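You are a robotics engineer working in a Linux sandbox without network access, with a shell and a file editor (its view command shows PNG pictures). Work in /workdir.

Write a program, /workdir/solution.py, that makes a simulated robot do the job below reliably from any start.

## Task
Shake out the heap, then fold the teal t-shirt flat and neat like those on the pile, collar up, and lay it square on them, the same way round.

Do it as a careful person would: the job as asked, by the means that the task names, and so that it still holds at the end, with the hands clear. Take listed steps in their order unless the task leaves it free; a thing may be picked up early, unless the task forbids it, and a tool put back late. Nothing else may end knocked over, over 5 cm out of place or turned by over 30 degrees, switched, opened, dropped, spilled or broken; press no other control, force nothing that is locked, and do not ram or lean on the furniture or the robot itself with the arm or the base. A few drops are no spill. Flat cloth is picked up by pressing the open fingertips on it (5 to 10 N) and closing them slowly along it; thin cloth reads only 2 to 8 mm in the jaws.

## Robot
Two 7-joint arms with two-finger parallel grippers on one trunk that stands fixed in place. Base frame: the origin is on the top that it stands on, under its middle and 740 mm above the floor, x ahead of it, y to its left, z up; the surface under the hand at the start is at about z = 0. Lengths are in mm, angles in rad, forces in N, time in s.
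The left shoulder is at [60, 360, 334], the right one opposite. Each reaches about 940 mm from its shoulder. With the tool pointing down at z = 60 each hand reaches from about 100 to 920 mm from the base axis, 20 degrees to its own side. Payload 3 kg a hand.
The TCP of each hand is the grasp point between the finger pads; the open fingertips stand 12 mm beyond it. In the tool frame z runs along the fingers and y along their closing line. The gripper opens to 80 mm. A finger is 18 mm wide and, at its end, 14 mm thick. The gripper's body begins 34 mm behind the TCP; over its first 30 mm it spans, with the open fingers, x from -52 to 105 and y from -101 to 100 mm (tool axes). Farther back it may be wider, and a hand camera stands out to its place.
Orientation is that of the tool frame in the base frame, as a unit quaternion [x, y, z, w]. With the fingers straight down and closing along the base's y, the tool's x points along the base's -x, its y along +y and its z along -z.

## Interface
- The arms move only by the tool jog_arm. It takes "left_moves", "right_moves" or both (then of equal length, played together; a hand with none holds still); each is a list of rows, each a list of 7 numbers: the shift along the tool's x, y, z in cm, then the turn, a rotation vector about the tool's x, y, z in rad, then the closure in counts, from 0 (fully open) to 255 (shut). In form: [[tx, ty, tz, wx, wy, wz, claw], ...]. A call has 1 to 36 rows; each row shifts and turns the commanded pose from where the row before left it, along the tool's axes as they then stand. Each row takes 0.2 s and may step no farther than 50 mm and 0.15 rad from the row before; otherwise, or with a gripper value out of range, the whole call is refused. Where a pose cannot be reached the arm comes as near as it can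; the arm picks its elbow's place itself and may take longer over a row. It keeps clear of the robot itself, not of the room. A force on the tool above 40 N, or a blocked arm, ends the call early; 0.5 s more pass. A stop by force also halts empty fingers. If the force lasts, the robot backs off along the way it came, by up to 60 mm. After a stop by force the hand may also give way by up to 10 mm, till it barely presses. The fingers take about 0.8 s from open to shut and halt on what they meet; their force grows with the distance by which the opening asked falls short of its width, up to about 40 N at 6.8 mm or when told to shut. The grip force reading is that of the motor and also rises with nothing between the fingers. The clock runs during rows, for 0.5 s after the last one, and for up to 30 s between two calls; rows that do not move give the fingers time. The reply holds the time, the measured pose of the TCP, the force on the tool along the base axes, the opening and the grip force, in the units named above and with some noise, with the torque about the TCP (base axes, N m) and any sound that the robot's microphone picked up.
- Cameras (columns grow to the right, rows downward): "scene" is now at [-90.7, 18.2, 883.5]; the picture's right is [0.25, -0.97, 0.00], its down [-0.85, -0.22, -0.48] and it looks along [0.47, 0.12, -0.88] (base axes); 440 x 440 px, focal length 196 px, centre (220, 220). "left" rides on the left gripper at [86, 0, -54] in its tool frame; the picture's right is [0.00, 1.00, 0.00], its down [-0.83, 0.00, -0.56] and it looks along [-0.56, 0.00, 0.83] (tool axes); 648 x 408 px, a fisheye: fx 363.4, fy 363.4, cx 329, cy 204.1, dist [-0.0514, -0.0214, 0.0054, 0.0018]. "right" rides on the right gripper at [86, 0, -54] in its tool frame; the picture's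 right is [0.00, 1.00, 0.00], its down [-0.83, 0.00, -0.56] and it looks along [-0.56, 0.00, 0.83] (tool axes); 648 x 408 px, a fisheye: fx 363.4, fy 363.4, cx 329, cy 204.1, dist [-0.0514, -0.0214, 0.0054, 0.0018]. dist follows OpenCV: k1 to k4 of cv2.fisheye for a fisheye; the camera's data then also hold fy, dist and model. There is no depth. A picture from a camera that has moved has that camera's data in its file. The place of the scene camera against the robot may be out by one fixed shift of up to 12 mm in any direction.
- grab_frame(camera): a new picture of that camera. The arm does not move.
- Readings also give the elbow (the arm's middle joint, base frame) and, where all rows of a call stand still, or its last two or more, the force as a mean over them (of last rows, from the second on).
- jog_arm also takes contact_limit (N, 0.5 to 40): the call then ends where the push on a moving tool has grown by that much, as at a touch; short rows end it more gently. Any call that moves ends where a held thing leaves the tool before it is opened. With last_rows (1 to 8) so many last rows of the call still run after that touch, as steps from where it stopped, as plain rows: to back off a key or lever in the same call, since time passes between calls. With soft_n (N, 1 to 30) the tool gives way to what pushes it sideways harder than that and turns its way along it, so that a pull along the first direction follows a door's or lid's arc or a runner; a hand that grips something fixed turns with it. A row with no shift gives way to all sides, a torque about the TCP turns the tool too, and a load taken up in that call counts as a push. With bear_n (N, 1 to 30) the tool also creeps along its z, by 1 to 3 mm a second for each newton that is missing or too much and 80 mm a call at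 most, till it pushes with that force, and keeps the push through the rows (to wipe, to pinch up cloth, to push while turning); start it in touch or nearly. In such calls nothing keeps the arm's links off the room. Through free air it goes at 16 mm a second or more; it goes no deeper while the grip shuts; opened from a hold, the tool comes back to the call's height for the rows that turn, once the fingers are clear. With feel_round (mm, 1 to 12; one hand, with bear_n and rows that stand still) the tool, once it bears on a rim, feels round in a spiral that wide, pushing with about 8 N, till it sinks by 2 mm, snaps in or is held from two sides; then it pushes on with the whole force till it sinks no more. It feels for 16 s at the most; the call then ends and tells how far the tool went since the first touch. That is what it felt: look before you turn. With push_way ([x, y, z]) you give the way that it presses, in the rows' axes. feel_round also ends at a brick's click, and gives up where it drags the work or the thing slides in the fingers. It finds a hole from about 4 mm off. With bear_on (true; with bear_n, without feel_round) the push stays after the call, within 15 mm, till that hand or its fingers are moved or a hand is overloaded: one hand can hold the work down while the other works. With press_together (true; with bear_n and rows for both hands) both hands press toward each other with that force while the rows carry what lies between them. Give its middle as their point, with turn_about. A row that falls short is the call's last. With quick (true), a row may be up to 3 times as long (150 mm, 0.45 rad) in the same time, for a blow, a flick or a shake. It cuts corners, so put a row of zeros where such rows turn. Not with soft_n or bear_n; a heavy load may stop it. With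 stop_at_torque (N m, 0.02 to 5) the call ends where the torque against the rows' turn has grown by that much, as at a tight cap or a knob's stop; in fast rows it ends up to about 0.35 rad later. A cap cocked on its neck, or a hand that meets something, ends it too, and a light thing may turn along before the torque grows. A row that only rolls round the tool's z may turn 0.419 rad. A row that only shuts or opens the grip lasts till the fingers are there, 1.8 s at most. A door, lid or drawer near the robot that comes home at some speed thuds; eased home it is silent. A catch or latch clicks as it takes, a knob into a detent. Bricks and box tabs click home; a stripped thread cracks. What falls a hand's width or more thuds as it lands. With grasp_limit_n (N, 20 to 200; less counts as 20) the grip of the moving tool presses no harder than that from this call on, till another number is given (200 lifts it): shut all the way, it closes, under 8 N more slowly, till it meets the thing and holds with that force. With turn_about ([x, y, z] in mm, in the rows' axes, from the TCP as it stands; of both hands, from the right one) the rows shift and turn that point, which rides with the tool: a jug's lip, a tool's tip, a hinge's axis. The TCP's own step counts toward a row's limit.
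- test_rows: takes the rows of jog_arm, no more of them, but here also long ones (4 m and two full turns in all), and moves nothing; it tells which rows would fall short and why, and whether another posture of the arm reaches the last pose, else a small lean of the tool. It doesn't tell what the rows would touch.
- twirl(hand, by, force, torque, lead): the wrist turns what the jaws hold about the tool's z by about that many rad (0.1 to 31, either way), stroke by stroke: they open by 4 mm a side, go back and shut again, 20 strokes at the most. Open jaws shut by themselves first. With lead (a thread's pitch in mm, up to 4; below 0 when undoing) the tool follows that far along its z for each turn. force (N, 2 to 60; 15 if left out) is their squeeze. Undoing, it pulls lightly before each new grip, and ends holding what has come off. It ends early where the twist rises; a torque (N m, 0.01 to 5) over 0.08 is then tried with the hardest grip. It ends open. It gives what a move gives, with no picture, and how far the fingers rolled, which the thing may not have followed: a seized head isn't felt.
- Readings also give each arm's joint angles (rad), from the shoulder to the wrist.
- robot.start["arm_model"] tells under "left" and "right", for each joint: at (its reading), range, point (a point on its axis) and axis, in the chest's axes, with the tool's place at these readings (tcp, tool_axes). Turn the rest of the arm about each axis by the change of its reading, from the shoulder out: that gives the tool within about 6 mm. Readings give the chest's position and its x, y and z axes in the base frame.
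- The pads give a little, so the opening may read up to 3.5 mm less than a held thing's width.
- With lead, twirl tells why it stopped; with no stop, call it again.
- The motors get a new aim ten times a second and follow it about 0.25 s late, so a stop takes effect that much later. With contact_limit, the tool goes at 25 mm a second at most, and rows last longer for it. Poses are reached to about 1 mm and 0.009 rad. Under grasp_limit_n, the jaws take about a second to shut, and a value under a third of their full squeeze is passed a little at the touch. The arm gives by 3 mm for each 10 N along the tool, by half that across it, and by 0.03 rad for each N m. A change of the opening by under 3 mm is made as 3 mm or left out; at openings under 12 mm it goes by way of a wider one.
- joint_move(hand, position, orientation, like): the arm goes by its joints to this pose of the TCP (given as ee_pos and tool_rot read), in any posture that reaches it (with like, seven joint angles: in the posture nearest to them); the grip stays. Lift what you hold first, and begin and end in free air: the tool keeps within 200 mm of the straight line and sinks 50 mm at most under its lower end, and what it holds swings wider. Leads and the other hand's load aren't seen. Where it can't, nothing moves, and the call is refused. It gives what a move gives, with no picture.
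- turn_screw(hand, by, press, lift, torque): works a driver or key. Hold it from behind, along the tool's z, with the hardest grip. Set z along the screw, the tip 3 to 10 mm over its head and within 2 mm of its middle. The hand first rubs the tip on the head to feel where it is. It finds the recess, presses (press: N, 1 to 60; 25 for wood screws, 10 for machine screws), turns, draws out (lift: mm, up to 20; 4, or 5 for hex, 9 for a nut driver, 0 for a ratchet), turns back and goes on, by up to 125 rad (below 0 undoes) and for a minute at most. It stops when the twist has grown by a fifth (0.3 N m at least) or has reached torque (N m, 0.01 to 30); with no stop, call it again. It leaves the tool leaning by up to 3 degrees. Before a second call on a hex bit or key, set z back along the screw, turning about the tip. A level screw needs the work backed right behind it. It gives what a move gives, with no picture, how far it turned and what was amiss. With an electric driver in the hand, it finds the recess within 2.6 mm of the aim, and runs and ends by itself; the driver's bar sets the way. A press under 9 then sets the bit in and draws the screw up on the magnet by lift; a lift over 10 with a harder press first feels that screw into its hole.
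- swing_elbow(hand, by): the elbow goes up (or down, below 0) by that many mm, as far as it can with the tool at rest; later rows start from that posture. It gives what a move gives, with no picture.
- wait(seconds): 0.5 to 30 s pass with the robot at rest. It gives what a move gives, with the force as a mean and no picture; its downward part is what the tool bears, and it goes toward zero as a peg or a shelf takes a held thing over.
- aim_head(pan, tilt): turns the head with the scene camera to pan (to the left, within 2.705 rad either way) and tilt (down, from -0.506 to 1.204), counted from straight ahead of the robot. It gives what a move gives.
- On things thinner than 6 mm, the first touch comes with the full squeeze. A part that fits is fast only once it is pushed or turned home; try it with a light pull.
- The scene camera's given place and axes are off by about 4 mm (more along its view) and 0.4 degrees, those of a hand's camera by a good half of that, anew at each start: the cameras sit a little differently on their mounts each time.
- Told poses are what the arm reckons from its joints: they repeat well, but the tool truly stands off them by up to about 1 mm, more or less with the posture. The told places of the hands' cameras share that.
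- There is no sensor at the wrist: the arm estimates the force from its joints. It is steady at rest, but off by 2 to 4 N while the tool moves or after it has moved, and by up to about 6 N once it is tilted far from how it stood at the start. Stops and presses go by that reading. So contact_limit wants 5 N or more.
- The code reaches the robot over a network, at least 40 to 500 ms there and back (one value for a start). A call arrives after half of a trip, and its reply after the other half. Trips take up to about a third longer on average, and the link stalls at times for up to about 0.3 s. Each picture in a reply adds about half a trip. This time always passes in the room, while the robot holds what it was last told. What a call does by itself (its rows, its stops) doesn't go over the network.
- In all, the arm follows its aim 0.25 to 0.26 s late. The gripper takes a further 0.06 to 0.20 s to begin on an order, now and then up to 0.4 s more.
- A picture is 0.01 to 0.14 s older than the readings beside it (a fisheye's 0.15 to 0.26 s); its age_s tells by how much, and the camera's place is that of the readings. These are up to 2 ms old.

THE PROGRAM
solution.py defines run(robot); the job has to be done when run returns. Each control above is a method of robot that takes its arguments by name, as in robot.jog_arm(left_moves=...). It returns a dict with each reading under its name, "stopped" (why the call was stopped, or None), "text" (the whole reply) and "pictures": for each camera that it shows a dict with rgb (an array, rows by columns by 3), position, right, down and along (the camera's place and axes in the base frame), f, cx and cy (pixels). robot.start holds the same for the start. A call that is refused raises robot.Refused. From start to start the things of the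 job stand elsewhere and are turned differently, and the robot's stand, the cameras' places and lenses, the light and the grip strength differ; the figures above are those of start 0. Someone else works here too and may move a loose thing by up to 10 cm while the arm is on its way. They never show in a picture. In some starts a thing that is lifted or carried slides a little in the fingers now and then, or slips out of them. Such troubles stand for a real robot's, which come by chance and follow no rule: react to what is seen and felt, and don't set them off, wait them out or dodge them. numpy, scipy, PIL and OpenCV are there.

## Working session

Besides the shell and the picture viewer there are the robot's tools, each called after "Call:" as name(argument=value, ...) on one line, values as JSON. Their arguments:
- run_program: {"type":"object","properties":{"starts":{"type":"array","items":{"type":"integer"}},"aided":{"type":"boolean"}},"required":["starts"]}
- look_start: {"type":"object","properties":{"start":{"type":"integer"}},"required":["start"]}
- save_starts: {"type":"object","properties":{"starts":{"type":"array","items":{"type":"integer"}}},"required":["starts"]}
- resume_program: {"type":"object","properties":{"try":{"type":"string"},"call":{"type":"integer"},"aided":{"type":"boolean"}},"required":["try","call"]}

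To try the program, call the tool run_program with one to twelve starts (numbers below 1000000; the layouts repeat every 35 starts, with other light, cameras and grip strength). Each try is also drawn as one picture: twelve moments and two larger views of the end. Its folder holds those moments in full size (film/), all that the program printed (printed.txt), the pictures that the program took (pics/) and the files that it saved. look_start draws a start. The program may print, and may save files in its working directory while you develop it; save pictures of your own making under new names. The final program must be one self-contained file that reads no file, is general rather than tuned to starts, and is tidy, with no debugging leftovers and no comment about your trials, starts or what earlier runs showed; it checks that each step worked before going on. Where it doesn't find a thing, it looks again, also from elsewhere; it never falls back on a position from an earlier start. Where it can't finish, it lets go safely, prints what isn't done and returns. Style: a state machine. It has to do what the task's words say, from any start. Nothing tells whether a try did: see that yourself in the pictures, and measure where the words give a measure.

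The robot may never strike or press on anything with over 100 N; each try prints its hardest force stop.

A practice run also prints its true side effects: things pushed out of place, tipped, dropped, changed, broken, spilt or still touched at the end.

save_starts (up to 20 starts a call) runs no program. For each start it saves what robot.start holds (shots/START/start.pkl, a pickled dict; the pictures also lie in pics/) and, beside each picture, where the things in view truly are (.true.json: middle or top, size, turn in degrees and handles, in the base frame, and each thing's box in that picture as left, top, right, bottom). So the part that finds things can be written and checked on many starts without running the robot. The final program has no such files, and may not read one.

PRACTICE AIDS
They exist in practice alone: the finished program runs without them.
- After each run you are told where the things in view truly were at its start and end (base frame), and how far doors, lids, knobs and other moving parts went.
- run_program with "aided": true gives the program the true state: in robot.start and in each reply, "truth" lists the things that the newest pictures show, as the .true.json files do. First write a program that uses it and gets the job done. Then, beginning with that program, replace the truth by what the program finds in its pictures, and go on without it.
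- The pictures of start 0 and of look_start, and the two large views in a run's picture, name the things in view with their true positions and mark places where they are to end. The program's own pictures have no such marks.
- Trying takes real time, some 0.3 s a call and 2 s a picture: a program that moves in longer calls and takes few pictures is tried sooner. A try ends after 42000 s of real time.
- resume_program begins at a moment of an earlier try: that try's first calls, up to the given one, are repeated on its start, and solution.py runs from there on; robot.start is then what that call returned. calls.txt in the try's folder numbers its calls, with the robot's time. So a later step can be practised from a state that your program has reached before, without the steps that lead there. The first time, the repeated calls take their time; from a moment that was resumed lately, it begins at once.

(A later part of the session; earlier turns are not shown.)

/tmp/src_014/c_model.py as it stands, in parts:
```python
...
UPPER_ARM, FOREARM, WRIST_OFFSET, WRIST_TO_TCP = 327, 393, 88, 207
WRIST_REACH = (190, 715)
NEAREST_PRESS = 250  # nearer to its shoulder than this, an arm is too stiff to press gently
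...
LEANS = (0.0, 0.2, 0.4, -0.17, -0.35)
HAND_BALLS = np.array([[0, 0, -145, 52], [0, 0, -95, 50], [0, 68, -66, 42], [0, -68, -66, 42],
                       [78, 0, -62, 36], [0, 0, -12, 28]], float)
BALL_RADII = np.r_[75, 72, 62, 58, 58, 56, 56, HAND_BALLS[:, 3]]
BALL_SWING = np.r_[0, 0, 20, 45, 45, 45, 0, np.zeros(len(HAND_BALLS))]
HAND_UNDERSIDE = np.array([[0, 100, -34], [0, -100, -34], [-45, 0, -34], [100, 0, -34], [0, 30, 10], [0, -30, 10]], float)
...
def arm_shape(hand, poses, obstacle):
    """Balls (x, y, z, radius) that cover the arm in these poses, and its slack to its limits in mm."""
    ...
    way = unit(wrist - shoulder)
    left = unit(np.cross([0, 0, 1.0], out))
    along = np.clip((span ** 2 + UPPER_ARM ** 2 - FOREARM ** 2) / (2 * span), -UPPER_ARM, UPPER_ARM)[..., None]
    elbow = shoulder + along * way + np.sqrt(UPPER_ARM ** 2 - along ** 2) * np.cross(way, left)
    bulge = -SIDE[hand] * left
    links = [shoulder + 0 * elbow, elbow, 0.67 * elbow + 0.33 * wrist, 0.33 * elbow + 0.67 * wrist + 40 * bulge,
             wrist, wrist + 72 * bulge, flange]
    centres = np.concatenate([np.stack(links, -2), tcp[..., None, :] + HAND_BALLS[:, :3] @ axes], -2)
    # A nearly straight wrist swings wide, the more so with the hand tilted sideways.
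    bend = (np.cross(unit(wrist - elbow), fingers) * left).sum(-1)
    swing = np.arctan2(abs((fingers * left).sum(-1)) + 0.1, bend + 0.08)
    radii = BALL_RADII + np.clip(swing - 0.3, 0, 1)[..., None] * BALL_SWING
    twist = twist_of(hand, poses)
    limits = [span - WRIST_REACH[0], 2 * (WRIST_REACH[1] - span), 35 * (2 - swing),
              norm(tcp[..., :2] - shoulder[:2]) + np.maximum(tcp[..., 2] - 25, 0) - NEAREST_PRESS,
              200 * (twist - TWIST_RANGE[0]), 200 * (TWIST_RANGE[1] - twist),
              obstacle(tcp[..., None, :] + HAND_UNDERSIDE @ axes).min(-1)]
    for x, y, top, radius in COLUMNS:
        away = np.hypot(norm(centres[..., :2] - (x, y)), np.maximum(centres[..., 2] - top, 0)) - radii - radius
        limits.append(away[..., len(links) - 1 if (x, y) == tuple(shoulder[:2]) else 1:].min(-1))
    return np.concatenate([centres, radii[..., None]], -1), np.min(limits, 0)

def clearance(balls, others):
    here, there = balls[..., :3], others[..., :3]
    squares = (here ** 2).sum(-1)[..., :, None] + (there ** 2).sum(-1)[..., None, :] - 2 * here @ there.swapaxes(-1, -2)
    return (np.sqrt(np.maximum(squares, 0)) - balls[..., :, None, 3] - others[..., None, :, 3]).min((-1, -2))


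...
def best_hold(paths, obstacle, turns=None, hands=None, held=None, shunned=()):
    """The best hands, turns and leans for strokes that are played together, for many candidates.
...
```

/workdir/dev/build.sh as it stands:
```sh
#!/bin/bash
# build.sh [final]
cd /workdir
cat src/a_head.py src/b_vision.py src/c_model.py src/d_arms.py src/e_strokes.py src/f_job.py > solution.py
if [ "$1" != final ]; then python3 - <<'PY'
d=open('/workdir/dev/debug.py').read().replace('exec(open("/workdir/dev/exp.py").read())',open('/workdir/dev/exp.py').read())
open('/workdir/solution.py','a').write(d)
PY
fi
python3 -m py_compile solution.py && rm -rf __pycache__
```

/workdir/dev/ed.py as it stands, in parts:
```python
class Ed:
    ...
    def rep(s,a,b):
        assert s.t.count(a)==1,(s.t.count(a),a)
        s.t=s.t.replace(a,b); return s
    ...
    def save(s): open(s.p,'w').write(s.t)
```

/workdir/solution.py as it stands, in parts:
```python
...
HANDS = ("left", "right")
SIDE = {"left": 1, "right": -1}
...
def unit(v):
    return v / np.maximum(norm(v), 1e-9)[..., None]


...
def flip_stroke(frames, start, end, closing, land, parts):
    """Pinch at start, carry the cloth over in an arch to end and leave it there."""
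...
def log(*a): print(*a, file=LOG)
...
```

```bash
cd /workdir; for s in 4 39 74 109 144 179 214 249 284 319 354 389; do grep RES runs/017_start$s/log.txt | sed -e 's/, /,/g; s/RES //; s/stopped in row//; s/the commanded.*the / /' | cut -c1-200; done
```

```text
0 205 0 0 66 score 20 lean [0.0,0.0] ok [[0.1,0.0,0.3],[0.4,0.1,0.3]] [[0.0,-0.1,-0.0],[0.0,-0.5,0.0]] [[0.1,0.0,0.4],[0.4,0.1,0.4]]
0 205 -40 0.0 60 score 17 lean [-0.17,0.0] ok [[0.6,0.5,0.1],[0.7,0.4,0.3]] [[0.3,0.2,-0.2],[0.0,-1.0,0.0]] [[0.6,0.3,0.3],[0.8,0.3,0.4]]
0 205 50 0 66 score 12 lean [0.0,0.0] FAIL a hand fell short of its way [[0.9,0.7,0.4],[0.8,-0.0,0.3]] [[1.9,1.8,1.1],[0.3,-0.8,0.2]] [[1.7,1.7,1.7],[1.2,-0.4,0.4]]
0 205 30 -0.5 66 score 22 lean [-0.17,0.0] ok [[0.2,0.7,0.3],[1.0,0.2,0.3]] [[-2.3,-1.5,0.2],[0.3,-1.0,0.1]] [[-1.7,-0.9,0.6],[0.8,0.4,0.5]]
0 205 -50 0.5 66 score 16 lean [0.0,0.0] ok [[1.0,0.1,0.3],[0.4,0.2,0.3]] [[0.4,-0.9,0.2],[-0.1,-0.7,-0.0]] [[0.9,0.3,0.4],[0.6,0.0,0.5]]
0 205 0 0.25 60 score 25 lean [0.0,-0.17] FAIL a hand fell short of its way [[0.8,0.4,0.3],[0.4,0.7,0.2]] [[0.4,-0.8,0.1],[0.7,1.0,-0.2]]
0 205 40 -0.8 66 score 5 lean [0.0,0.0] ok [[0.4,0.1,0.3],[1.1,0.2,0.3]] [[0.1,-0.5,0.0],[0.5,-1.0,0.2]] [[0.5,-0.1,0.5],[0.9,0.6,0.5]]
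0 205 -90 0.3 66 score -5 lean [-0.17,0.2] ok [[0.8,-0.3,0.1],[1.0,0.3,0.5]] [[-0.2,-1.0,-0.1],[2.5,0.1,0.1]] [[1.1,0.2,0.2],[1.8,-0.7,0.7]]
1 205 0 0 66 score 20 lean [0.0,0.0] ok [[0.0,0.0,0.3],[0.0,0.0,0.3]] [[-0.0,-0.1,-0.0],[-0.0,-0.1,-0.0]] [[0.0,0.0,0.4],[0.0,0.0,0.4]]
1 205 -40 0.0 60 score 17 lean [-0.17,0.0] ok [[-0.1,0.5,0.1],[0.2,0.1,0.3]] [[0.5,0.9,-0.2],[-0.1,-0.3,-0.1]] [[-0.1,0.3,0.3],[0.2,0.1,0.4]]
1 205 50 0 66 score 12 lean [0.0,0.0] FAIL  5 (left hand): the arm was blocked (arm near the other  [[0.9,0.7,0.4],[0.2,-0.0,0.3]] [[2.0,1.8,1.0],[0.1,-0.2,0.1]] [[1.7,1.5,1.1],[0.9,-0.4,0.3]]
1 205 30 -0.5 66 score 22 lean [-0.17,0.0] ok [[-0.4,0.4,0.2],[0.1,0.0,0.3]] [[-2.3,-1.6,0.2],[-0.0,-0.1,0.0]] [[-1.7,-0.9,0.6],[-0.1,-0.0,0.4]]
1 205 -50 0.5 66 score 16 lean [0.0,0.0] ok [[0.1,0.0,0.3],[0.0,0.0,0.3]] [[0.0,-0.1,0.1],[0.0,-0.0,-0.0]] [[-0.1,-0.0,0.4],[0.0,0.0,0.5]]
1 205 0 0.25 60 score 25 lean [0.0,-0.17] FAIL a hand fell short of its way [[0.0,0.0,0.3],[-0.5,0.5,0.2]] [[0.0,-0.0,0.2],[0.5,1.1,-0.0]]
1 205 40 -0.8 66 score 5 lean [0.0,0.0] ok [[0.0,0.0,0.3],[0.1,0.0,0.3]] [[0.0,-0.1,0.0],[0.0,-0.1,0.1]] [[0.1,-0.0,0.5],[-0.1,-0.0,0.4]]
1 205 -90 0.3 66 score -5 lean [-0.17,0.2] ok [[0.1,0.0,0.1],[-0.0,-0.4,0.5]] [[0.0,-0.0,-0.2],[-0.1,-1.0,0.2]] [[0.2,0.2,0.2],[-0.0,-0.3,0.6]]
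2 205 0 0 66 score 20 lean [0.0,0.0] ok [[-0.5,-0.2,0.3],[-0.5,-0.2,0.3]] [[-0.0,0.5,0.0],[-0.0,0.6,0.0]] [[-0.6,-0.1,0.5],[-0.7,-0.1,0.4]]
2 205 -40 0.0 60 score 17 lean [-0.17,0.0] ok [[-0.1,0.5,0.1],[-0.2,-0.2,0.3]] [[0.5,0.9,-0.2],[0.1,0.3,-0.1]] [[-0.0,0.4,0.3],[-0.5,-0.1,0.4]]
2 205 50 0 66 score 12 lean [0.0,0.0] FAIL a hand fell short of its way [[-0.9,-0.7,0.4],[-0.0,0.0,0.3]] [[-1.5,-0.5,0.1],[-0.0,0.0,0.2]]
2 205 30 -0.5 66 score 22 lean [-0.17,0.0] ok [[-0.7,0.3,0.2],[-0.3,-0.1,0.3]] [[-2.3,-1.6,0.2],[-0.0,0.3,0.0]] [[-1.7,-0.9,0.6],[-0.5,-0.2,0.4]]
2 205 -50 0.5 66 score 16 lean [0.0,0.0] ok [[-0.4,-0.0,0.3],[-0.2,-0.1,0.3]] [[-0.1,0.4,0.1],[0.1,0.4,-0.0]] [[-0.5,-0.1,0.4],[-0.4,0.0,0.5]]
2 205 0 0.25 60 score 25 lean [0.0,-0.17] FAIL a hand fell short of its way [[-0.2,-0.1,0.3],[-0.7,0.3,0.1]] [[-0.2,0.1,0.2],[0.6,1.0,-0.0]]
2 205 40 -0.8 66 score 5 lean [0.0,0.0] ok [[-0.6,-0.2,0.3],[-0.4,-0.0,0.3]] [[-0.0,0.2,0.0],[-0.1,0.4,0.1]] [[-0.2,0.0,0.5],[-0.6,-0.4,0.5]]
2 205 -90 0.3 66 score -5 lean [-0.17,0.2] ok [[0.4,-0.1,0.1],[-0.1,-0.4,0.5]] [[-0.1,-0.5,-0.1],[-0.2,-0.9,0.2]] [[0.8,0.2,0.2],[-0.1,-0.4,0.6]]
3 205 0 0 66 score 20 lean [0.0,0.0] ok [[-0.2,-0.1,0.3],[-0.2,-0.1,0.3]] [[0.0,0.3,-0.0],[0.0,0.3,0.0]] [[-0.4,-0.0,0.5],[-0.3,-0.0,0.5]]
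3 205 -40 0.0 60 score 17 lean [-0.0,0.0] ok [[0.0,-0.0,0.3],[-0.2,-0.2,0.3]] [[0.0,-0.0,0.1],[0.1,0.4,-0.1]] [[-0.0,0.0,0.5],[-0.5,-0.2,0.4]]
3 205 50 0 66 score 12 lean [0.0,0.0] FAIL a hand fell short of its way [[1.6,1.6,1.6],[0.7,0.2,0.3]]
3 205 30 -0.5 66 score 22 lean [-0.0,0.0] ok [[-0.2,-0.0,0.3],[-0.3,-0.1,0.3]] [[-0.0,0.2,-0.0],[-0.0,0.3,0.0]] [[-0.2,0.0,0.5],[-0.4,-0.2,0.4]]
3 205 -50 0.5 66 score 16 lean [0.0,0.0] ok [[-0.1,-0.0,0.3],[-0.2,-0.1,0.3]] [[-0.0,0.1,0.1],[0.0,0.3,-0.0]] [[-0.2,-0.0,0.4],[-0.3,-0.0,0.5]]
3 205 0 0.25 60 score 25 lean [0.0,-0.0] ok [[-0.2,-0.1,0.3],[-0.2,-0.0,0.3]] [[0.0,0.3,-0.0],[-0.0,0.2,0.0]] [[-0.4,-0.2,0.4],[-0.3,0.0,0.5]]
3 205 40 -0.8 66 score 5 lean [0.0,0.0] ok [[0.0,0.0,0.3],[0.0,0.0,0.3]] [[-0.0,-0.1,0.0],[-0.0,-0.0,0.0]] [[0.1,-0.0,0.5],[-0.1,-0.1,0.4]]
3 205 -90 0.3 66 score -5 lean [-0.0,0.0] FAIL a hand fell short of its way [[1.0,0.1,0.3],[1.5,1.6,1.7]]
0 240 0 0 66 score 25 lean [0.0,-0.17] FAIL a hand fell short of its way [[0.0,-0.0,0.3],[0.1,0.6,0.1]] [[0.0,-0.1,0.1],[0.7,0.9,-0.2]]
0 240 -40 0.0 60 score 26 lean [-0.17,0.0] ok [[0.6,0.4,0.2],[0.6,0.3,0.3]] [[0.3,0.2,-0.1],[0.0,-0.9,0.0]] [[0.5,0.3,0.3],[0.7,0.1,0.4]]
0 240 50 0 66 score 26 lean [0.0,-0.17] ok [[0.6,0.3,0.3],[0.6,0.4,0.2]] [[0.0,-1.0,0.0],[0.3,0.2,-0.1]] [[0.7,0.1,0.4],[0.5,0.2,0.3]]
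0 240 30 -0.5 66 score 20 lean [-0.17,0.0] ok [[0.2,0.6,0.3],[0.9,0.1,0.3]] [[0.6,0.6,-0.1],[0.3,-0.9,0.2]] [[0.4,0.3,0.4],[0.9,0.3,0.4]]
0 240 -50 0.5 66 score 19 lean [0.0,0.0] ok [[0.9,-0.0,0.3],[0.4,0.1,0.3]] [[0.4,-0.9,0.2],[0.0,-0.6,0.0]] [[0.9,0.2,0.5],[0.5,-0.1,0.5]]
0 240 0 0.25 60 score 25 lean [0.0,-0.17] ok [[0.8,0.2,0.3],[0.4,0.6,0.2]] [[0.2,-0.9,0.1],[0.5,0.9,-0.1]] [[0.8,0.2,0.4],[0.2,0.4,0.4]]
0 240 40 -0.8 66 score -1 lean [0.0,0.0] ok [[0.4,0.0,0.3],[1.0,0.0,0.3]] [[0.1,-0.4,0.1],[0.4,-1.0,0.2]] [[0.4,-0.1,0.5],[0.9,0.5,0.5]]
0 240 -90 0.3 66 score 18 lean [0.0,0.0] ok [[0.8,-0.3,0.4],[0.7,0.4,0.3]] [[0.4,-0.8,0.2],[0.0,-1.1,0.0]] [[0.8,-0.2,0.5],[0.8,0.1,0.5]]
1 240 0 0 66 score 25 lean [0.0,-0.17] FAIL a hand fell short of its way [[0.1,0.0,0.3],[-0.1,0.6,0.1]] [[0.0,-0.1,0.1],[0.8,1.1,-0.3]]
1 240 -40 0.0 60 score 26 lean [-0.17,0.0] ok [[0.5,0.4,0.2],[0.0,0.0,0.3]] [[0.4,0.3,-0.1],[0.0,-0.0,-0.0]] [[0.3,0.3,0.3],[-0.0,-0.0,0.5]]
1 240 50 0 66 score 26 lean [0.0,-0.17] ok [[0.0,0.0,0.3],[0.5,0.4,0.2]] [[-0.0,-0.1,-0.1],[0.3,0.2,-0.1]] [[-0.0,0.0,0.4],[0.4,0.3,0.3]]
1 240 30 -0.5 66 score 20 lean [-0.17,0.0] ok [[-0.2,0.5,0.3],[0.2,0.0,0.3]] [[0.6,0.6,-0.0],[0.0,-0.0,0.1]] [[0.4,0.3,0.5],[-0.1,-0.0,0.4]]
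1 240 -50 0.5 66 score 19 lean [0.0,0.0] ok [[0.3,0.0,0.3],[0.0,0.0,0.3]] [[0.1,-0.3,0.1],[0.0,-0.0,0.0]] [[0.2,0.0,0.4],[0.0,-0.0,0.5]]
1 240 0 0.25 60 score 25 lean [0.0,-0.17] FAIL a hand fell short of its way [[0.0,0.0,0.3],[-0.2,0.6,0.2]] [[0.0,-0.0,0.2],[0.4,0.8,0.0]]
1 240 40 -0.8 66 score -1 lean [0.0,0.0] ok [[0.4,0.0,0.3],[0.1,0.0,0.3]] [[0.1,-0.4,0.1],[0.0,-0.0,0.1]] [[0.4,-0.1,0.5],[-0.0,-0.0,0.4]]
1 240 -90 0.3 66 score 18 lean [0.0,0.0] FAIL a hand fell short of its way [[0.1,-0.0,0.4],[-0.6,-0.4,0.3]] [[0.0,-0.1,0.1],[-0.3,0.7,0.1]]
2 240 0 0 66 score 25 lean [0.0,-0.17] ok [[-0.1,-0.0,0.3],[-0.6,0.4,0.1]] [[-0.0,0.2,0.0],[0.7,1.1,-0.2]] [[-0.2,0.0,0.5],[0.1,0.4,0.3]]
2 240 -40 0.0 60 score 26 lean [-0.17,0.0] ok [[0.5,0.4,0.2],[-0.3,-0.1,0.3]] [[0.3,0.3,-0.1],[0.0,0.4,-0.0]] [[0.4,0.3,0.3],[-0.5,-0.1,0.4]]
2 240 50 0 66 score 26 lean [0.0,-0.17] ok [[-0.4,-0.2,0.3],[0.8,0.3,0.2]] [[0.1,0.5,-0.0],[0.2,-0.1,-0.1]] [[-0.7,-0.1,0.5],[0.8,0.2,0.3]]
2 240 30 -0.5 66 score 20 lean [-0.17,0.0] ok [[-0.9,0.3,0.3],[-0.2,-0.0,0.3]] [[0.5,0.5,-0.0],[-0.1,0.3,0.1]] [[0.4,0.3,0.4],[-0.5,-0.1,0.4]]
2 240 -50 0.5 66 score 19 lean [0.0,0.0] ok [[0.3,-0.0,0.4],[-0.1,-0.0,0.3]] [[0.1,-0.3,0.1],[0.0,0.1,0.0]] [[0.2,0.0,0.4],[-0.1,0.0,0.5]]
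2 240 0 0.25 60 score 25 lean [0.0,-0.17] FAIL a hand fell short of its way [[-0.2,-0.0,0.3],[-0.7,0.5,0.2]] [[-0.2,0.1,0.2],[0.4,0.8,0.0]]
2 240 40 -0.8 66 score -1 lean [0.0,0.0] ok [[-0.0,0.0,0.3],[-0.0,-0.0,0.3]] [[-0.0,0.0,0.1],[-0.0,0.0,0.1]] [[-0.0,0.0,0.5],[-0.1,-0.1,0.4]]
refused left it found no way there; nothing moved
2 240 -90 0.3 66 score 18 lean [0.0,0.0] FAIL a hand fell short of its way [[0.3,-0.1,0.4],[-0.6,-0.4,0.3]] [[0.1,-0.3,0.2],[-0.3,0.7,0.1]]
3 240 0 0 66 score 25 lean [0.0,-0.0] ok [[-0.3,-0.1,0.3],[-0.2,-0.0,0.3]] [[-0.0,0.3,0.0],[-0.0,0.3,0.0]] [[-0.4,0.0,0.5],[-0.3,0.0,0.5]]
3 240 -40 0.0 60 score 26 lean [-0.0,0.0] ok [[0.2,-0.0,0.4],[-0.2,-0.1,0.3]] [[0.1,-0.3,0.1],[0.0,0.3,-0.0]] [[0.2,-0.0,0.5],[-0.4,-0.0,0.4]]
3 240 50 0 66 score 26 lean [0.0,-0.0] ok [[-0.2,-0.1,0.3],[0.3,-0.0,0.4]] [[0.1,0.4,-0.1],[0.1,-0.3,0.1]] [[-0.4,-0.1,0.4],[0.2,-0.0,0.5]]
3 240 30 -0.5 66 score 20 lean [-0.0,0.0] ok [[0.0,0.0,0.3],[-0.2,-0.0,0.3]] [[-0.0,0.1,0.0],[-0.0,0.2,0.1]] [[-0.1,0.0,0.5],[-0.3,-0.1,0.4]]
3 240 -50 0.5 66 score 19 lean [0.0,0.0] ok [[0.4,-0.0,0.3],[-0.1,-0.0,0.3]] [[0.2,-0.4,0.1],[-0.0,0.0,0.0]] [[0.4,0.1,0.4],[-0.1,0.0,0.5]]
3 240 0 0.25 60 score 25 lean [0.0,-0.0] ok [[-0.2,-0.0,0.3],[-0.2,-0.0,0.3]] [[-0.0,0.2,0.0],[-0.0,0.3,0.1]] [[-0.3,-0.1,0.4],[-0.3,0.1,0.5]]
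3 240 40 -0.8 66 score -1 lean [0.0,0.0] ok [[0.0,-0.0,0.3],[-0.1,0.0,0.3]] [[0.0,-0.0,0.1],[-0.0,0.1,0.1]] [[0.1,-0.0,0.5],[-0.2,-0.1,0.4]]
refused left it found no way there; nothing moved
3 240 -90 0.3 66 score 18 lean [0.0,0.0] FAIL a hand fell short of its way [[0.8,-0.2,0.4],[-0.6,-0.4,0.3]] [[0.4,-0.7,0.2],[-0.3,0.7,0.1]]
0 280 0 0 66 score 26 lean [0.0,-0.17] ok [[0.1,0.0,0.3],[0.1,0.5,0.2]] [[0.0,-0.2,0.1],[0.5,1.1,-0.1]] [[0.1,-0.0,0.5],[-0.1,0.4,0.4]]
0 280 -40 0.0 60 score 26 lean [0.0,-0.17] ok [[0.6,-0.1,0.4],[0.3,0.7,0.2]] [[0.3,-0.7,0.2],[0.7,1.0,-0.2]] [[0.6,-0.2,0.5],[0.2,0.4,0.3]]
0 280 50 0 66 score 25 lean [0.0,-0.17] ok [[0.5,0.1,0.3],[0.6,0.2,0.2]] [[0.1,-0.7,0.0],[0.3,0.0,-0.1]] [[0.6,-0.0,0.5],[0.5,0.1,0.4]]
0 280 30 -0.5 66 score 25 lean [0.0,-0.17] ok [[0.4,-0.0,0.4],[0.8,0.1,0.1]] [[0.2,-0.5,0.1],[-0.3,-1.0,-0.2]] [[0.4,-0.1,0.5],[0.9,0.5,0.2]]
0 280 -50 0.5 66 score 25 lean [-0.17,0.0] ok [[0.8,-0.3,0.1],[0.4,0.0,0.3]] [[-0.3,-1.1,-0.2],[0.1,-0.5,0.1]] [[1.2,0.4,0.2],[0.4,-0.1,0.5]]
0 280 0 0.25 60 score 25 lean [0.0,-0.17] ok [[0.7,0.1,0.3],[0.4,0.5,0.2]] [[0.2,-0.7,0.1],[0.4,0.5,-0.0]] [[0.7,-0.0,0.5],[0.2,0.3,0.4]]
0 280 40 -0.8 66 score 13 lean [0.0,-0.17] ok [[0.4,-0.0,0.4],[1.2,-0.6,0.2]] [[0.1,-0.4,0.1],[0.6,-1.7,0.3]] [[0.4,-0.2,0.6],[1.7,-1.2,0.5]]
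0 280 -90 0.3 66 score 25 lean [-0.17,0.0] ok [[0.6,-0.3,0.2],[0.3,0.1,0.3]] [[0.1,-0.6,-0.1],[-0.0,-0.5,-0.0]] [[0.8,-0.1,0.3],[0.4,-0.0,0.5]]
1 280 0 0 66 score 26 lean [0.0,-0.17] ok [[0.0,0.0,0.3],[0.1,0.6,0.2]] [[-0.0,-0.0,0.1],[0.5,0.9,-0.1]] [[-0.0,0.0,0.5],[0.1,0.4,0.4]]
1 280 -40 0.0 60 score 26 lean [0.0,-0.17] FAIL a hand fell short of its way [[0.0,-0.0,0.4],[-0.5,0.5,0.2]] [[0.2,-0.2,0.2],[0.6,1.0,-0.1]]
1 280 50 0 66 score 25 lean [0.0,-0.17] ok [[0.0,0.0,0.3],[0.4,0.3,0.2]] [[-0.0,-0.1,0.0],[0.3,0.4,-0.1]] [[-0.0,-0.0,0.5],[0.2,0.3,0.4]]
1 280 30 -0.5 66 score 25 lean [0.0,-0.17] ok [[0.4,-0.0,0.3],[0.1,0.1,0.1]] [[0.1,-0.5,0.1],[0.0,0.0,-0.2]] [[0.4,-0.1,0.5],[0.2,0.3,0.2]]
1 280 -50 0.5 66 score 25 lean [-0.17,0.0] ok [[0.1,0.0,0.1],[0.4,0.0,0.3]] [[-0.0,-0.1,-0.2],[0.1,-0.4,0.1]] [[0.3,0.2,0.2],[0.4,-0.1,0.5]]
1 280 0 0.25 60 score 25 lean [0.0,-0.17] ok [[0.1,0.0,0.3],[0.3,0.5,0.3]] [[-0.0,-0.1,0.1],[0.4,0.6,-0.0]] [[-0.0,-0.0,0.5],[0.2,0.3,0.4]]
1 280 40 -0.8 66 score 13 lean [0.0,-0.17] ok [[0.4,-0.0,0.4],[-0.2,-0.3,0.1]] [[0.1,-0.4,0.1],[-0.3,-0.5,-0.2]] [[0.4,-0.1,0.6],[-0.2,-0.2,0.2]]
1 280 -90 0.3 66 score 25 lean [-0.17,0.0] ok [[0.1,0.1,0.2],[0.0,0.0,0.3]] [[0.1,0.1,-0.1],[-0.0,-0.0,-0.0]] [[0.2,0.2,0.3],[0.0,0.0,0.5]]
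2 280 0 0 66 score 26 lean [0.0,-0.17] ok [[-0.0,0.0,0.3],[-0.0,0.6,0.2]] [[0.0,-0.1,0.1],[0.5,0.8,-0.1]] [[0.1,-0.0,0.5],[0.1,0.4,0.4]]
2 280 -40 0.0 60 score 26 lean [0.0,-0.17] FAIL a hand fell short of its way [[0.6,-0.1,0.4],[-0.7,0.3,0.1]] [[0.4,-0.3,0.3],[0.6,1.0,-0.0]]
2 280 50 0 66 score 25 lean [0.0,-0.17] ok [[-0.3,-0.1,0.3],[0.8,0.2,0.2]] [[-0.0,0.4,0.0],[0.2,-0.2,-0.1]] [[-0.5,0.0,0.5],[0.7,0.0,0.3]]
2 280 30 -0.5 66 score 25 lean [0.0,-0.17] ok [[0.4,-0.0,0.3],[0.2,0.1,0.1]] [[0.1,-0.4,0.1],[-0.0,-0.1,-0.2]] [[0.4,-0.1,0.5],[0.4,0.3,0.2]]
2 280 -50 0.5 66 score 25 lean [-0.17,0.0] ok [[0.4,-0.1,0.1],[0.0,-0.0,0.3]] [[-0.2,-0.6,-0.2],[-0.0,0.1,0.1]] [[0.7,0.3,0.2],[-0.1,0.0,0.5]]
2 280 0 0.25 60 score 25 lean [0.0,-0.17] ok [[-0.5,-0.0,0.3],[0.9,0.4,0.2]] [[-0.2,0.6,0.1],[0.4,-0.0,-0.1]] [[-0.7,0.0,0.5],[0.8,0.1,0.4]]
2 280 40 -0.8 66 score 13 lean [0.0,-0.17] ok [[0.4,-0.0,0.4],[0.4,-0.4,0.1]] [[0.1,-0.4,0.1],[-0.1,-1.5,-0.0]] [[0.4,-0.1,0.5],[0.4,0.2,0.2]]
2 280 -90 0.3 66 score 25 lean [-0.17,0.0] ok [[0.5,-0.1,0.2],[-0.1,-0.0,0.3]] [[0.1,-0.4,-0.1],[-0.0,0.1,-0.0]] [[0.6,0.0,0.3],[-0.2,0.0,0.5]]
3 280 0 0 66 score 26 lean [0.0,-0.0] ok [[-0.1,0.0,0.3],[-0.1,0.0,0.3]] [[-0.0,0.1,0.1],[-0.1,0.2,0.1]] [[-0.1,0.0,0.5],[-0.3,0.0,0.5]]
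3 280 -40 0.0 60 score 26 lean [0.0,-0.0] ok [[0.2,-0.0,0.4],[-0.1,-0.0,0.3]] [[0.1,-0.2,0.1],[-0.0,0.1,0.0]] [[0.1,-0.0,0.5],[-0.2,0.0,0.5]]
3 280 50 0 66 score 25 lean [0.0,-0.0] ok [[-0.2,-0.0,0.3],[0.2,-0.0,0.4]] [[-0.0,0.2,0.0],[0.1,-0.2,0.1]] [[-0.3,0.0,0.5],[0.1,-0.0,0.5]]
3 280 30 -0.5 66 score 25 lean [0.0,-0.0] ok [[0.4,0.0,0.3],[0.4,0.0,0.4]] [[0.1,-0.4,0.1],[0.1,-0.5,0.1]] [[0.4,-0.1,0.5],[0.4,0.0,0.4]]
3 280 -50 0.5 66 score 25 lean [-0.0,0.0] ok [[0.3,-0.0,0.4],[-0.1,-0.0,0.3]] [[0.1,-0.3,0.1],[-0.0,0.1,0.1]] [[0.2,-0.0,0.5],[-0.1,0.0,0.5]]
3 280 0 0.25 60 score 25 lean [0.0,-0.0] ok [[0.0,-0.0,0.3],[0.5,-0.0,0.4]] [[0.0,-0.0,0.1],[0.2,-0.5,0.1]] [[-0.0,0.0,0.5],[0.5,-0.2,0.5]]
3 280 40 -0.8 66 score 13 lean [0.0,-0.0] ok [[0.4,-0.0,0.4],[0.4,-0.0,0.4]] [[0.1,-0.4,0.1],[0.2,-0.4,0.1]] [[0.4,-0.2,0.6],[0.4,0.1,0.4]]
3 280 -90 0.3 66 score 25 lean [-0.0,0.0] ok [[0.2,-0.1,0.4],[-0.1,-0.1,0.3]] [[0.1,-0.3,0.2],[0.0,0.2,-0.0]] [[0.2,-0.1,0.5],[-0.2,0.0,0.5]]
```

```bash
cd /workdir && cat dev/ed.py && python3 - <<'EOF'
import sys; sys.path.insert(0,'dev')
from ed import Ed
e=Ed('src/c_model.py')
e.rep('''HAND_BALLS = np.array([[0, 0, -145, 52], [0, 0, -95, 50], [0, 68, -66, 42]''','''HAND_BALLS = np.array([[0, 0, -145, 48], [0, 0, -95, 48], [0, 68, -66, 42]''')
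e.rep('''BALL_RADII = np.r_[75, 72, 62, 58, 58, 56, 56, HAND_BALLS[:, 3]]
BALL_SWING = np.r_[0, 0, 20, 45, 45, 45, 0, np.zeros(len(HAND_BALLS))]''','''BALL_RADII = np.r_[75, 72, 62, 58, 58, 56, 50, HAND_BALLS[:, 3]]
BALL_SWING = np.r_[0, 0, 30, 75, 75, 75, 0, np.zeros(len(HAND_BALLS))]''')
e.rep('''    # A nearly straight wrist swings wide, the more so with the hand tilted sideways.
    bend = (np.cross(unit(wrist - elbow), fingers) * left).sum(-1)
    swing = np.arctan2(abs((fingers * left).sum(-1)) + 0.1, bend + 0.08)
    radii = BALL_RADII + np.clip(swing - 0.3, 0, 1)[..., None] * BALL_SWING
''','''    # The forearm swings wide where the wrist is nearly straight and the hand tilted, or the elbow tightly bent.
    bend = (np.cross(unit(wrist - elbow), fingers) * left).sum(-1)
    swing = np.arctan2(abs((fingers * left).sum(-1)) + 0.02, bend + 0.1)
    radii = BALL_RADII + np.clip(np.maximum(swing - 0.2, (218 - span) / 10), 0, 1)[..., None] * BALL_SWING
''')
e.save()
EOF
dev/build.sh final; cat > /tmp/t.py <<'EOF'
import re,glob,numpy as np
exec(open('/workdir/solution.py').read())
R={}
for f in glob.glob('/workdir/runs/017_*/log.txt'):
    for l in open(f):
        m=re.match(r"RES (\d) (\d+) (\S+) (\S+) (\d+) score \S+ lean \[(\S+), (\S+)\] (\w+)",l)
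        if m:
            k=tuple(abs(float(v)) if i>3 else float(v) for i,v in enumerate(m.groups()[1:7])); R.setdefault(k,[]).append(m.group(8)[0]+m.group(1))
out=[]
for (x,y,a,half,ll,lr),res in R.items():
    fr=np.array([[x,y,a]]); b=[];s=[]
    for h,c,le in (('left',half,ll),('right',-half,lr)):
        p=flip_stroke(fr,(10,c),(386,c),0,42,14)[0,:7]
        poses=np.c_[p[:,:3],p[:,3]-SIDE[h]*np.pi/2,np.full(7,-le),np.zeros(7)]
        bb,ss=arm_shape(h,poses,lambda q:2*q[...,2]); b.append(bb); s.append(ss.min())
    paths=[flip_stroke(fr,(10,c),(386,c),0,42,14)[:,:7] for c in (half,-half)]
    sc,st=best_hold(paths,lambda q:2*q[...,2],hands=HANDS)
    out.append((round(min(*s,clearance(*b).min())),x,y,a,half,ll,lr,''.join(sorted(res)),round(sc[0]),[float(st[h][0,0,4]) for h in HANDS]))
for o in sorted(out): print(*o)
EOF
python3 /tmp/t.py
```

```text
class Ed:
    def __init__(s,name): s.p='/workdir/'+name; s.t=open(s.p).read()
    def rep(s,a,b):
        assert s.t.count(a)==1,(s.t.count(a),a)
        s.t=s.t.replace(a,b); return s
    def between(s,a,b,new):
        i=s.t.index(a); j=s.t.index(b,i); s.t=s.t[:i]+new+s.t[j:]; return s
    def save(s): open(s.p,'w').write(s.t)
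-23 205.0 -90.0 0.3 66.0 0.17 0.2 o0o1o2 -1 [-0.17, 0.2]
-19 205.0 -90.0 0.3 66.0 0.0 0.0 F3 -1 [-0.17, 0.2]
-18 240.0 -90.0 0.3 66.0 0.0 0.0 F1F2F3o0 7 [-0.17, 0.2]
0 280.0 40.0 -0.8 66.0 0.0 0.0 o3 8 [0.0, -0.17]
7 240.0 40.0 -0.8 66.0 0.0 0.0 o0o1o2o3 5 [0.0, 0.0]
9 205.0 -40.0 0.0 60.0 0.17 0.0 o0o1o2 12 [0.0, 0.0]
10 205.0 40.0 -0.8 66.0 0.0 0.0 o0o1o2o3 8 [0.0, 0.0]
12 205.0 -50.0 0.5 66.0 0.0 0.0 o0o1o2o3 11 [0.0, 0.0]
12 205.0 -40.0 0.0 60.0 0.0 0.0 o3 12 [0.0, 0.0]
12 205.0 0.0 0.0 66.0 0.0 0.0 o0o1o2o3 12 [0.0, 0.0]
12 205.0 0.0 0.25 60.0 0.0 0.0 o3 11 [0.0, 0.0]
12 205.0 0.0 0.25 60.0 0.0 0.17 F0F1F2 11 [0.0, 0.0]
12 205.0 30.0 -0.5 66.0 0.0 0.0 o3 11 [0.0, 0.0]
12 205.0 30.0 -0.5 66.0 0.17 0.0 o0o1o2 11 [0.0, 0.0]
12 205.0 50.0 0.0 66.0 0.0 0.0 F0F1F2F3 12 [0.0, 0.0]
12 240.0 -50.0 0.5 66.0 0.0 0.0 o0o1o2o3 11 [0.0, 0.0]
12 240.0 -40.0 0.0 60.0 0.0 0.0 o3 12 [0.0, 0.0]
12 240.0 -40.0 0.0 60.0 0.17 0.0 o0o1o2 12 [0.0, 0.0]
12 240.0 0.0 0.0 66.0 0.0 0.0 o3 12 [0.0, 0.0]
12 240.0 0.0 0.0 66.0 0.0 0.17 F0F1o2 12 [0.0, 0.0]
12 240.0 0.0 0.25 60.0 0.0 0.0 o3 11 [0.0, 0.0]
12 240.0 0.0 0.25 60.0 0.0 0.17 F1F2o0 11 [0.0, 0.0]
12 240.0 30.0 -0.5 66.0 0.0 0.0 o3 11 [0.0, 0.0]
12 240.0 30.0 -0.5 66.0 0.17 0.0 o0o1o2 11 [0.0, 0.0]
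12 240.0 50.0 0.0 66.0 0.0 0.0 o3 12 [0.0, 0.0]
12 240.0 50.0 0.0 66.0 0.0 0.17 o0o1o2 12 [0.0, 0.0]
12 280.0 -90.0 0.3 66.0 0.0 0.0 o3 11 [0.0, 0.0]
12 280.0 -90.0 0.3 66.0 0.17 0.0 o0o1o2 11 [0.0, 0.0]
12 280.0 -50.0 0.5 66.0 0.0 0.0 o3 11 [0.0, 0.0]
12 280.0 -50.0 0.5 66.0 0.17 0.0 o0o1o2 11 [0.0, 0.0]
12 280.0 -40.0 0.0 60.0 0.0 0.0 o3 12 [0.0, 0.0]
12 280.0 -40.0 0.0 60.0 0.0 0.17 F1F2o0 12 [0.0, 0.0]
12 280.0 0.0 0.0 66.0 0.0 0.0 o3 12 [0.0, 0.0]
12 280.0 0.0 0.0 66.0 0.0 0.17 o0o1o2 12 [0.0, 0.0]
12 280.0 0.0 0.25 60.0 0.0 0.0 o3 11 [0.0, 0.0]
12 280.0 0.0 0.25 60.0 0.0 0.17 o0o1o2 11 [0.0, 0.0]
12 280.0 30.0 -0.5 66.0 0.0 0.0 o3 11 [0.0, 0.0]
12 280.0 30.0 -0.5 66.0 0.0 0.17 o0o1o2 11 [0.0, 0.0]
12 280.0 40.0 -0.8 66.0 0.0 0.17 o0o1o2 8 [0.0, -0.17]
12 280.0 50.0 0.0 66.0 0.0 0.0 o3 12 [0.0, 0.0]
12 280.0 50.0 0.0 66.0 0.0 0.17 o0o1o2 12 [0.0, 0.0]
```

```bash
cd /workdir && sed -i 's/WRIST_REACH = (190, 715)/WRIST_REACH = (200, 715)/' src/c_model.py && dev/build.sh final && sed -i 's/2\*q\[...,2\]/99+q[...,2]/g' /tmp/t.py && python3 /tmp/t.py
```

```text
-33 205.0 -90.0 0.3 66.0 0.17 0.2 o0o1o2 -1 [-0.17, 0.2]
-19 205.0 -90.0 0.3 66.0 0.0 0.0 F3 -1 [-0.17, 0.2]
-18 240.0 -90.0 0.3 66.0 0.0 0.0 F1F2F3o0 21 [-0.17, 0.2]
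0 280.0 40.0 -0.8 66.0 0.0 0.0 o3 17 [0.0, -0.17]
2 205.0 50.0 0.0 66.0 0.0 0.0 F0F1F2F3 5 [0.2, -0.17]
7 240.0 40.0 -0.8 66.0 0.0 0.0 o0o1o2o3 5 [0.0, 0.0]
9 205.0 -40.0 0.0 60.0 0.17 0.0 o0o1o2 15 [0.0, 0.0]
10 205.0 40.0 -0.8 66.0 0.0 0.0 o0o1o2o3 8 [0.0, 0.0]
15 205.0 -40.0 0.0 60.0 0.0 0.0 o3 15 [0.0, 0.0]
15 205.0 30.0 -0.5 66.0 0.17 0.0 o0o1o2 28 [0.0, 0.0]
17 205.0 -50.0 0.5 66.0 0.0 0.0 o0o1o2o3 16 [0.0, 0.0]
17 280.0 -40.0 0.0 60.0 0.0 0.0 o3 38 [-0.17, 0.0]
18 240.0 30.0 -0.5 66.0 0.17 0.0 o0o1o2 31 [0.0, 0.0]
19 280.0 0.0 0.25 60.0 0.0 0.0 o3 37 [0.0, -0.17]
20 205.0 0.0 0.25 60.0 0.0 0.0 o3 22 [0.0, -0.17]
20 240.0 -40.0 0.0 60.0 0.0 0.0 o3 32 [-0.17, 0.0]
20 240.0 0.0 0.25 60.0 0.0 0.0 o3 37 [0.0, -0.17]
21 280.0 40.0 -0.8 66.0 0.0 0.17 o0o1o2 17 [0.0, -0.17]
22 240.0 50.0 0.0 66.0 0.0 0.0 o3 22 [0.0, 0.0]
22 240.0 50.0 0.0 66.0 0.0 0.17 o0o1o2 22 [0.0, 0.0]
23 280.0 -50.0 0.5 66.0 0.0 0.0 o3 37 [-0.17, 0.0]
24 205.0 0.0 0.25 60.0 0.0 0.17 F0F1F2 22 [0.0, -0.17]
24 280.0 -40.0 0.0 60.0 0.0 0.17 F1F2o0 38 [-0.17, 0.0]
26 280.0 50.0 0.0 66.0 0.0 0.0 o3 37 [0.0, -0.17]
27 280.0 0.0 0.0 66.0 0.0 0.0 o3 38 [0.0, -0.17]
27 280.0 30.0 -0.5 66.0 0.0 0.0 o3 37 [0.0, -0.17]
28 280.0 -90.0 0.3 66.0 0.0 0.0 o3 35 [-0.17, 0.0]
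29 205.0 30.0 -0.5 66.0 0.0 0.0 o3 28 [0.0, 0.0]
29 240.0 0.0 0.0 66.0 0.0 0.17 F0F1o2 32 [0.0, 0.0]
30 240.0 -50.0 0.5 66.0 0.0 0.0 o0o1o2o3 28 [0.0, 0.0]
32 205.0 0.0 0.0 66.0 0.0 0.0 o0o1o2o3 32 [0.0, 0.0]
32 240.0 0.0 0.0 66.0 0.0 0.0 o3 32 [0.0, 0.0]
32 240.0 30.0 -0.5 66.0 0.0 0.0 o3 31 [0.0, 0.0]
35 240.0 -40.0 0.0 60.0 0.17 0.0 o0o1o2 32 [-0.17, 0.0]
38 280.0 -90.0 0.3 66.0 0.17 0.0 o0o1o2 35 [-0.17, 0.0]
40 240.0 0.0 0.25 60.0 0.0 0.17 F1F2o0 37 [0.0, -0.17]
40 280.0 0.0 0.25 60.0 0.0 0.17 o0o1o2 37 [0.0, -0.17]
43 280.0 0.0 0.0 66.0 0.0 0.17 o0o1o2 38 [0.0, -0.17]
48 280.0 -50.0 0.5 66.0 0.17 0.0 o0o1o2 37 [-0.17, 0.0]
48 280.0 50.0 0.0 66.0 0.0 0.17 o0o1o2 37 [0.0, -0.17]
51 280.0 30.0 -0.5 66.0 0.0 0.17 o0o1o2 37 [0.0, -0.17]
```

```bash
cd /workdir && sed -i 's/BALL_SWING = np.r_\[0, 0, 30, 75, 75, 75, 0/BALL_SWING = np.r_[0, 0, 30, 75, 115, 75, 0/' src/c_model.py && dev/build.sh final && python3 /tmp/t.py
```

```text
-33 205.0 -90.0 0.3 66.0 0.17 0.2 o0o1o2 -10 [-0.17, 0.2]
-30 205.0 -90.0 0.3 66.0 0.0 0.0 F3 -10 [-0.17, 0.2]
-22 240.0 -90.0 0.3 66.0 0.0 0.0 F1F2F3o0 21 [-0.17, 0.2]
-11 205.0 50.0 0.0 66.0 0.0 0.0 F0F1F2F3 5 [0.2, -0.17]
0 280.0 40.0 -0.8 66.0 0.0 0.0 o3 17 [0.0, -0.17]
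7 240.0 40.0 -0.8 66.0 0.0 0.0 o0o1o2o3 5 [0.0, 0.0]
9 205.0 -40.0 0.0 60.0 0.17 0.0 o0o1o2 15 [0.0, 0.0]
10 205.0 40.0 -0.8 66.0 0.0 0.0 o0o1o2o3 8 [0.0, 0.0]
15 205.0 -40.0 0.0 60.0 0.0 0.0 o3 15 [0.0, 0.0]
15 205.0 30.0 -0.5 66.0 0.17 0.0 o0o1o2 28 [0.0, 0.0]
17 205.0 -50.0 0.5 66.0 0.0 0.0 o0o1o2o3 16 [0.0, 0.0]
17 280.0 -40.0 0.0 60.0 0.0 0.0 o3 38 [-0.17, 0.0]
18 240.0 30.0 -0.5 66.0 0.17 0.0 o0o1o2 31 [0.0, 0.0]
19 280.0 0.0 0.25 60.0 0.0 0.0 o3 37 [0.0, -0.17]
20 205.0 0.0 0.25 60.0 0.0 0.0 o3 22 [0.0, -0.17]
20 240.0 -40.0 0.0 60.0 0.0 0.0 o3 32 [-0.17, 0.0]
20 240.0 0.0 0.25 60.0 0.0 0.0 o3 37 [0.0, -0.17]
21 280.0 40.0 -0.8 66.0 0.0 0.17 o0o1o2 17 [0.0, -0.17]
22 240.0 50.0 0.0 66.0 0.0 0.0 o3 22 [0.0, 0.0]
22 240.0 50.0 0.0 66.0 0.0 0.17 o0o1o2 22 [0.0, 0.0]
23 280.0 -50.0 0.5 66.0 0.0 0.0 o3 37 [-0.17, 0.0]
24 205.0 0.0 0.25 60.0 0.0 0.17 F0F1F2 22 [0.0, -0.17]
24 280.0 -40.0 0.0 60.0 0.0 0.17 F1F2o0 38 [-0.17, 0.0]
26 280.0 50.0 0.0 66.0 0.0 0.0 o3 37 [0.0, -0.17]
27 280.0 0.0 0.0 66.0 0.0 0.0 o3 38 [0.0, -0.17]
27 280.0 30.0 -0.5 66.0 0.0 0.0 o3 37 [0.0, -0.17]
28 280.0 -90.0 0.3 66.0 0.0 0.0 o3 35 [-0.17, 0.0]
29 205.0 30.0 -0.5 66.0 0.0 0.0 o3 28 [0.0, 0.0]
29 240.0 0.0 0.0 66.0 0.0 0.17 F0F1o2 32 [0.0, 0.0]
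30 240.0 -50.0 0.5 66.0 0.0 0.0 o0o1o2o3 28 [0.0, 0.0]
32 205.0 0.0 0.0 66.0 0.0 0.0 o0o1o2o3 32 [0.0, 0.0]
32 240.0 0.0 0.0 66.0 0.0 0.0 o3 32 [0.0, 0.0]
32 240.0 30.0 -0.5 66.0 0.0 0.0 o3 31 [0.0, 0.0]
35 240.0 -40.0 0.0 60.0 0.17 0.0 o0o1o2 32 [-0.17, 0.0]
38 280.0 -90.0 0.3 66.0 0.17 0.0 o0o1o2 35 [-0.17, 0.0]
40 240.0 0.0 0.25 60.0 0.0 0.17 F1F2o0 37 [0.0, -0.17]
40 280.0 0.0 0.25 60.0 0.0 0.17 o0o1o2 37 [0.0, -0.17]
43 280.0 0.0 0.0 66.0 0.0 0.17 o0o1o2 38 [0.0, -0.17]
48 280.0 -50.0 0.5 66.0 0.17 0.0 o0o1o2 37 [-0.17, 0.0]
48 280.0 50.0 0.0 66.0 0.0 0.17 o0o1o2 37 [0.0, -0.17]
51 280.0 30.0 -0.5 66.0 0.0 0.17 o0o1o2 37 [0.0, -0.17]
```

```bash
cd /workdir && sed -i 's/+ 0.02, bend + 0.1)/+ 0.02, bend - 0.03)/; s/35 \* (2 - swing)/35 * (2.3 - swing)/' src/c_model.py && dev/build.sh final && python3 /tmp/t.py | awk '{print}' | grep -E "F|0.17\]|\[-0.17|^-|^[0-9] "
```

```text
-59 205.0 -90.0 0.3 66.0 0.17 0.2 o0o1o2 -31 [0.0, 0.0]
-30 205.0 -90.0 0.3 66.0 0.0 0.0 F3 -31 [0.0, 0.0]
-26 280.0 40.0 -0.8 66.0 0.0 0.17 o0o1o2 -2 [0.0, 0.0]
-23 205.0 -40.0 0.0 60.0 0.17 0.0 o0o1o2 15 [0.0, 0.0]
-22 240.0 -90.0 0.3 66.0 0.0 0.0 F1F2F3o0 -12 [0.0, 0.2]
-13 240.0 30.0 -0.5 66.0 0.17 0.0 o0o1o2 31 [0.0, 0.0]
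-12 205.0 30.0 -0.5 66.0 0.17 0.0 o0o1o2 28 [0.0, 0.0]
-11 205.0 50.0 0.0 66.0 0.0 0.0 F0F1F2F3 -12 [0.0, 0.0]
-11 280.0 -50.0 0.5 66.0 0.17 0.0 o0o1o2 22 [0.0, 0.0]
-10 280.0 30.0 -0.5 66.0 0.0 0.17 o0o1o2 26 [0.0, 0.0]
-6 240.0 0.0 0.25 60.0 0.0 0.17 F1F2o0 19 [0.0, 0.0]
-5 240.0 50.0 0.0 66.0 0.0 0.17 o0o1o2 22 [0.0, 0.0]
-4 240.0 -40.0 0.0 60.0 0.17 0.0 o0o1o2 20 [0.0, 0.0]
-2 205.0 0.0 0.25 60.0 0.0 0.17 F0F1F2 19 [0.0, 0.0]
0 280.0 -40.0 0.0 60.0 0.0 0.17 F1F2o0 19 [-0.17, 0.0]
0 280.0 40.0 -0.8 66.0 0.0 0.0 o3 -2 [0.0, 0.0]
7 240.0 40.0 -0.8 66.0 0.0 0.0 o0o1o2o3 5 [0.0, 0.0]
10 240.0 0.0 0.0 66.0 0.0 0.17 F0F1o2 32 [0.0, 0.0]
17 280.0 -40.0 0.0 60.0 0.0 0.0 o3 19 [-0.17, 0.0]
26 280.0 50.0 0.0 66.0 0.0 0.0 o3 31 [0.0, -0.17]
28 280.0 -90.0 0.3 66.0 0.0 0.0 o3 31 [-0.17, 0.0]
34 280.0 -90.0 0.3 66.0 0.17 0.0 o0o1o2 31 [-0.17, 0.0]
34 280.0 50.0 0.0 66.0 0.0 0.17 o0o1o2 31 [0.0, -0.17]
```

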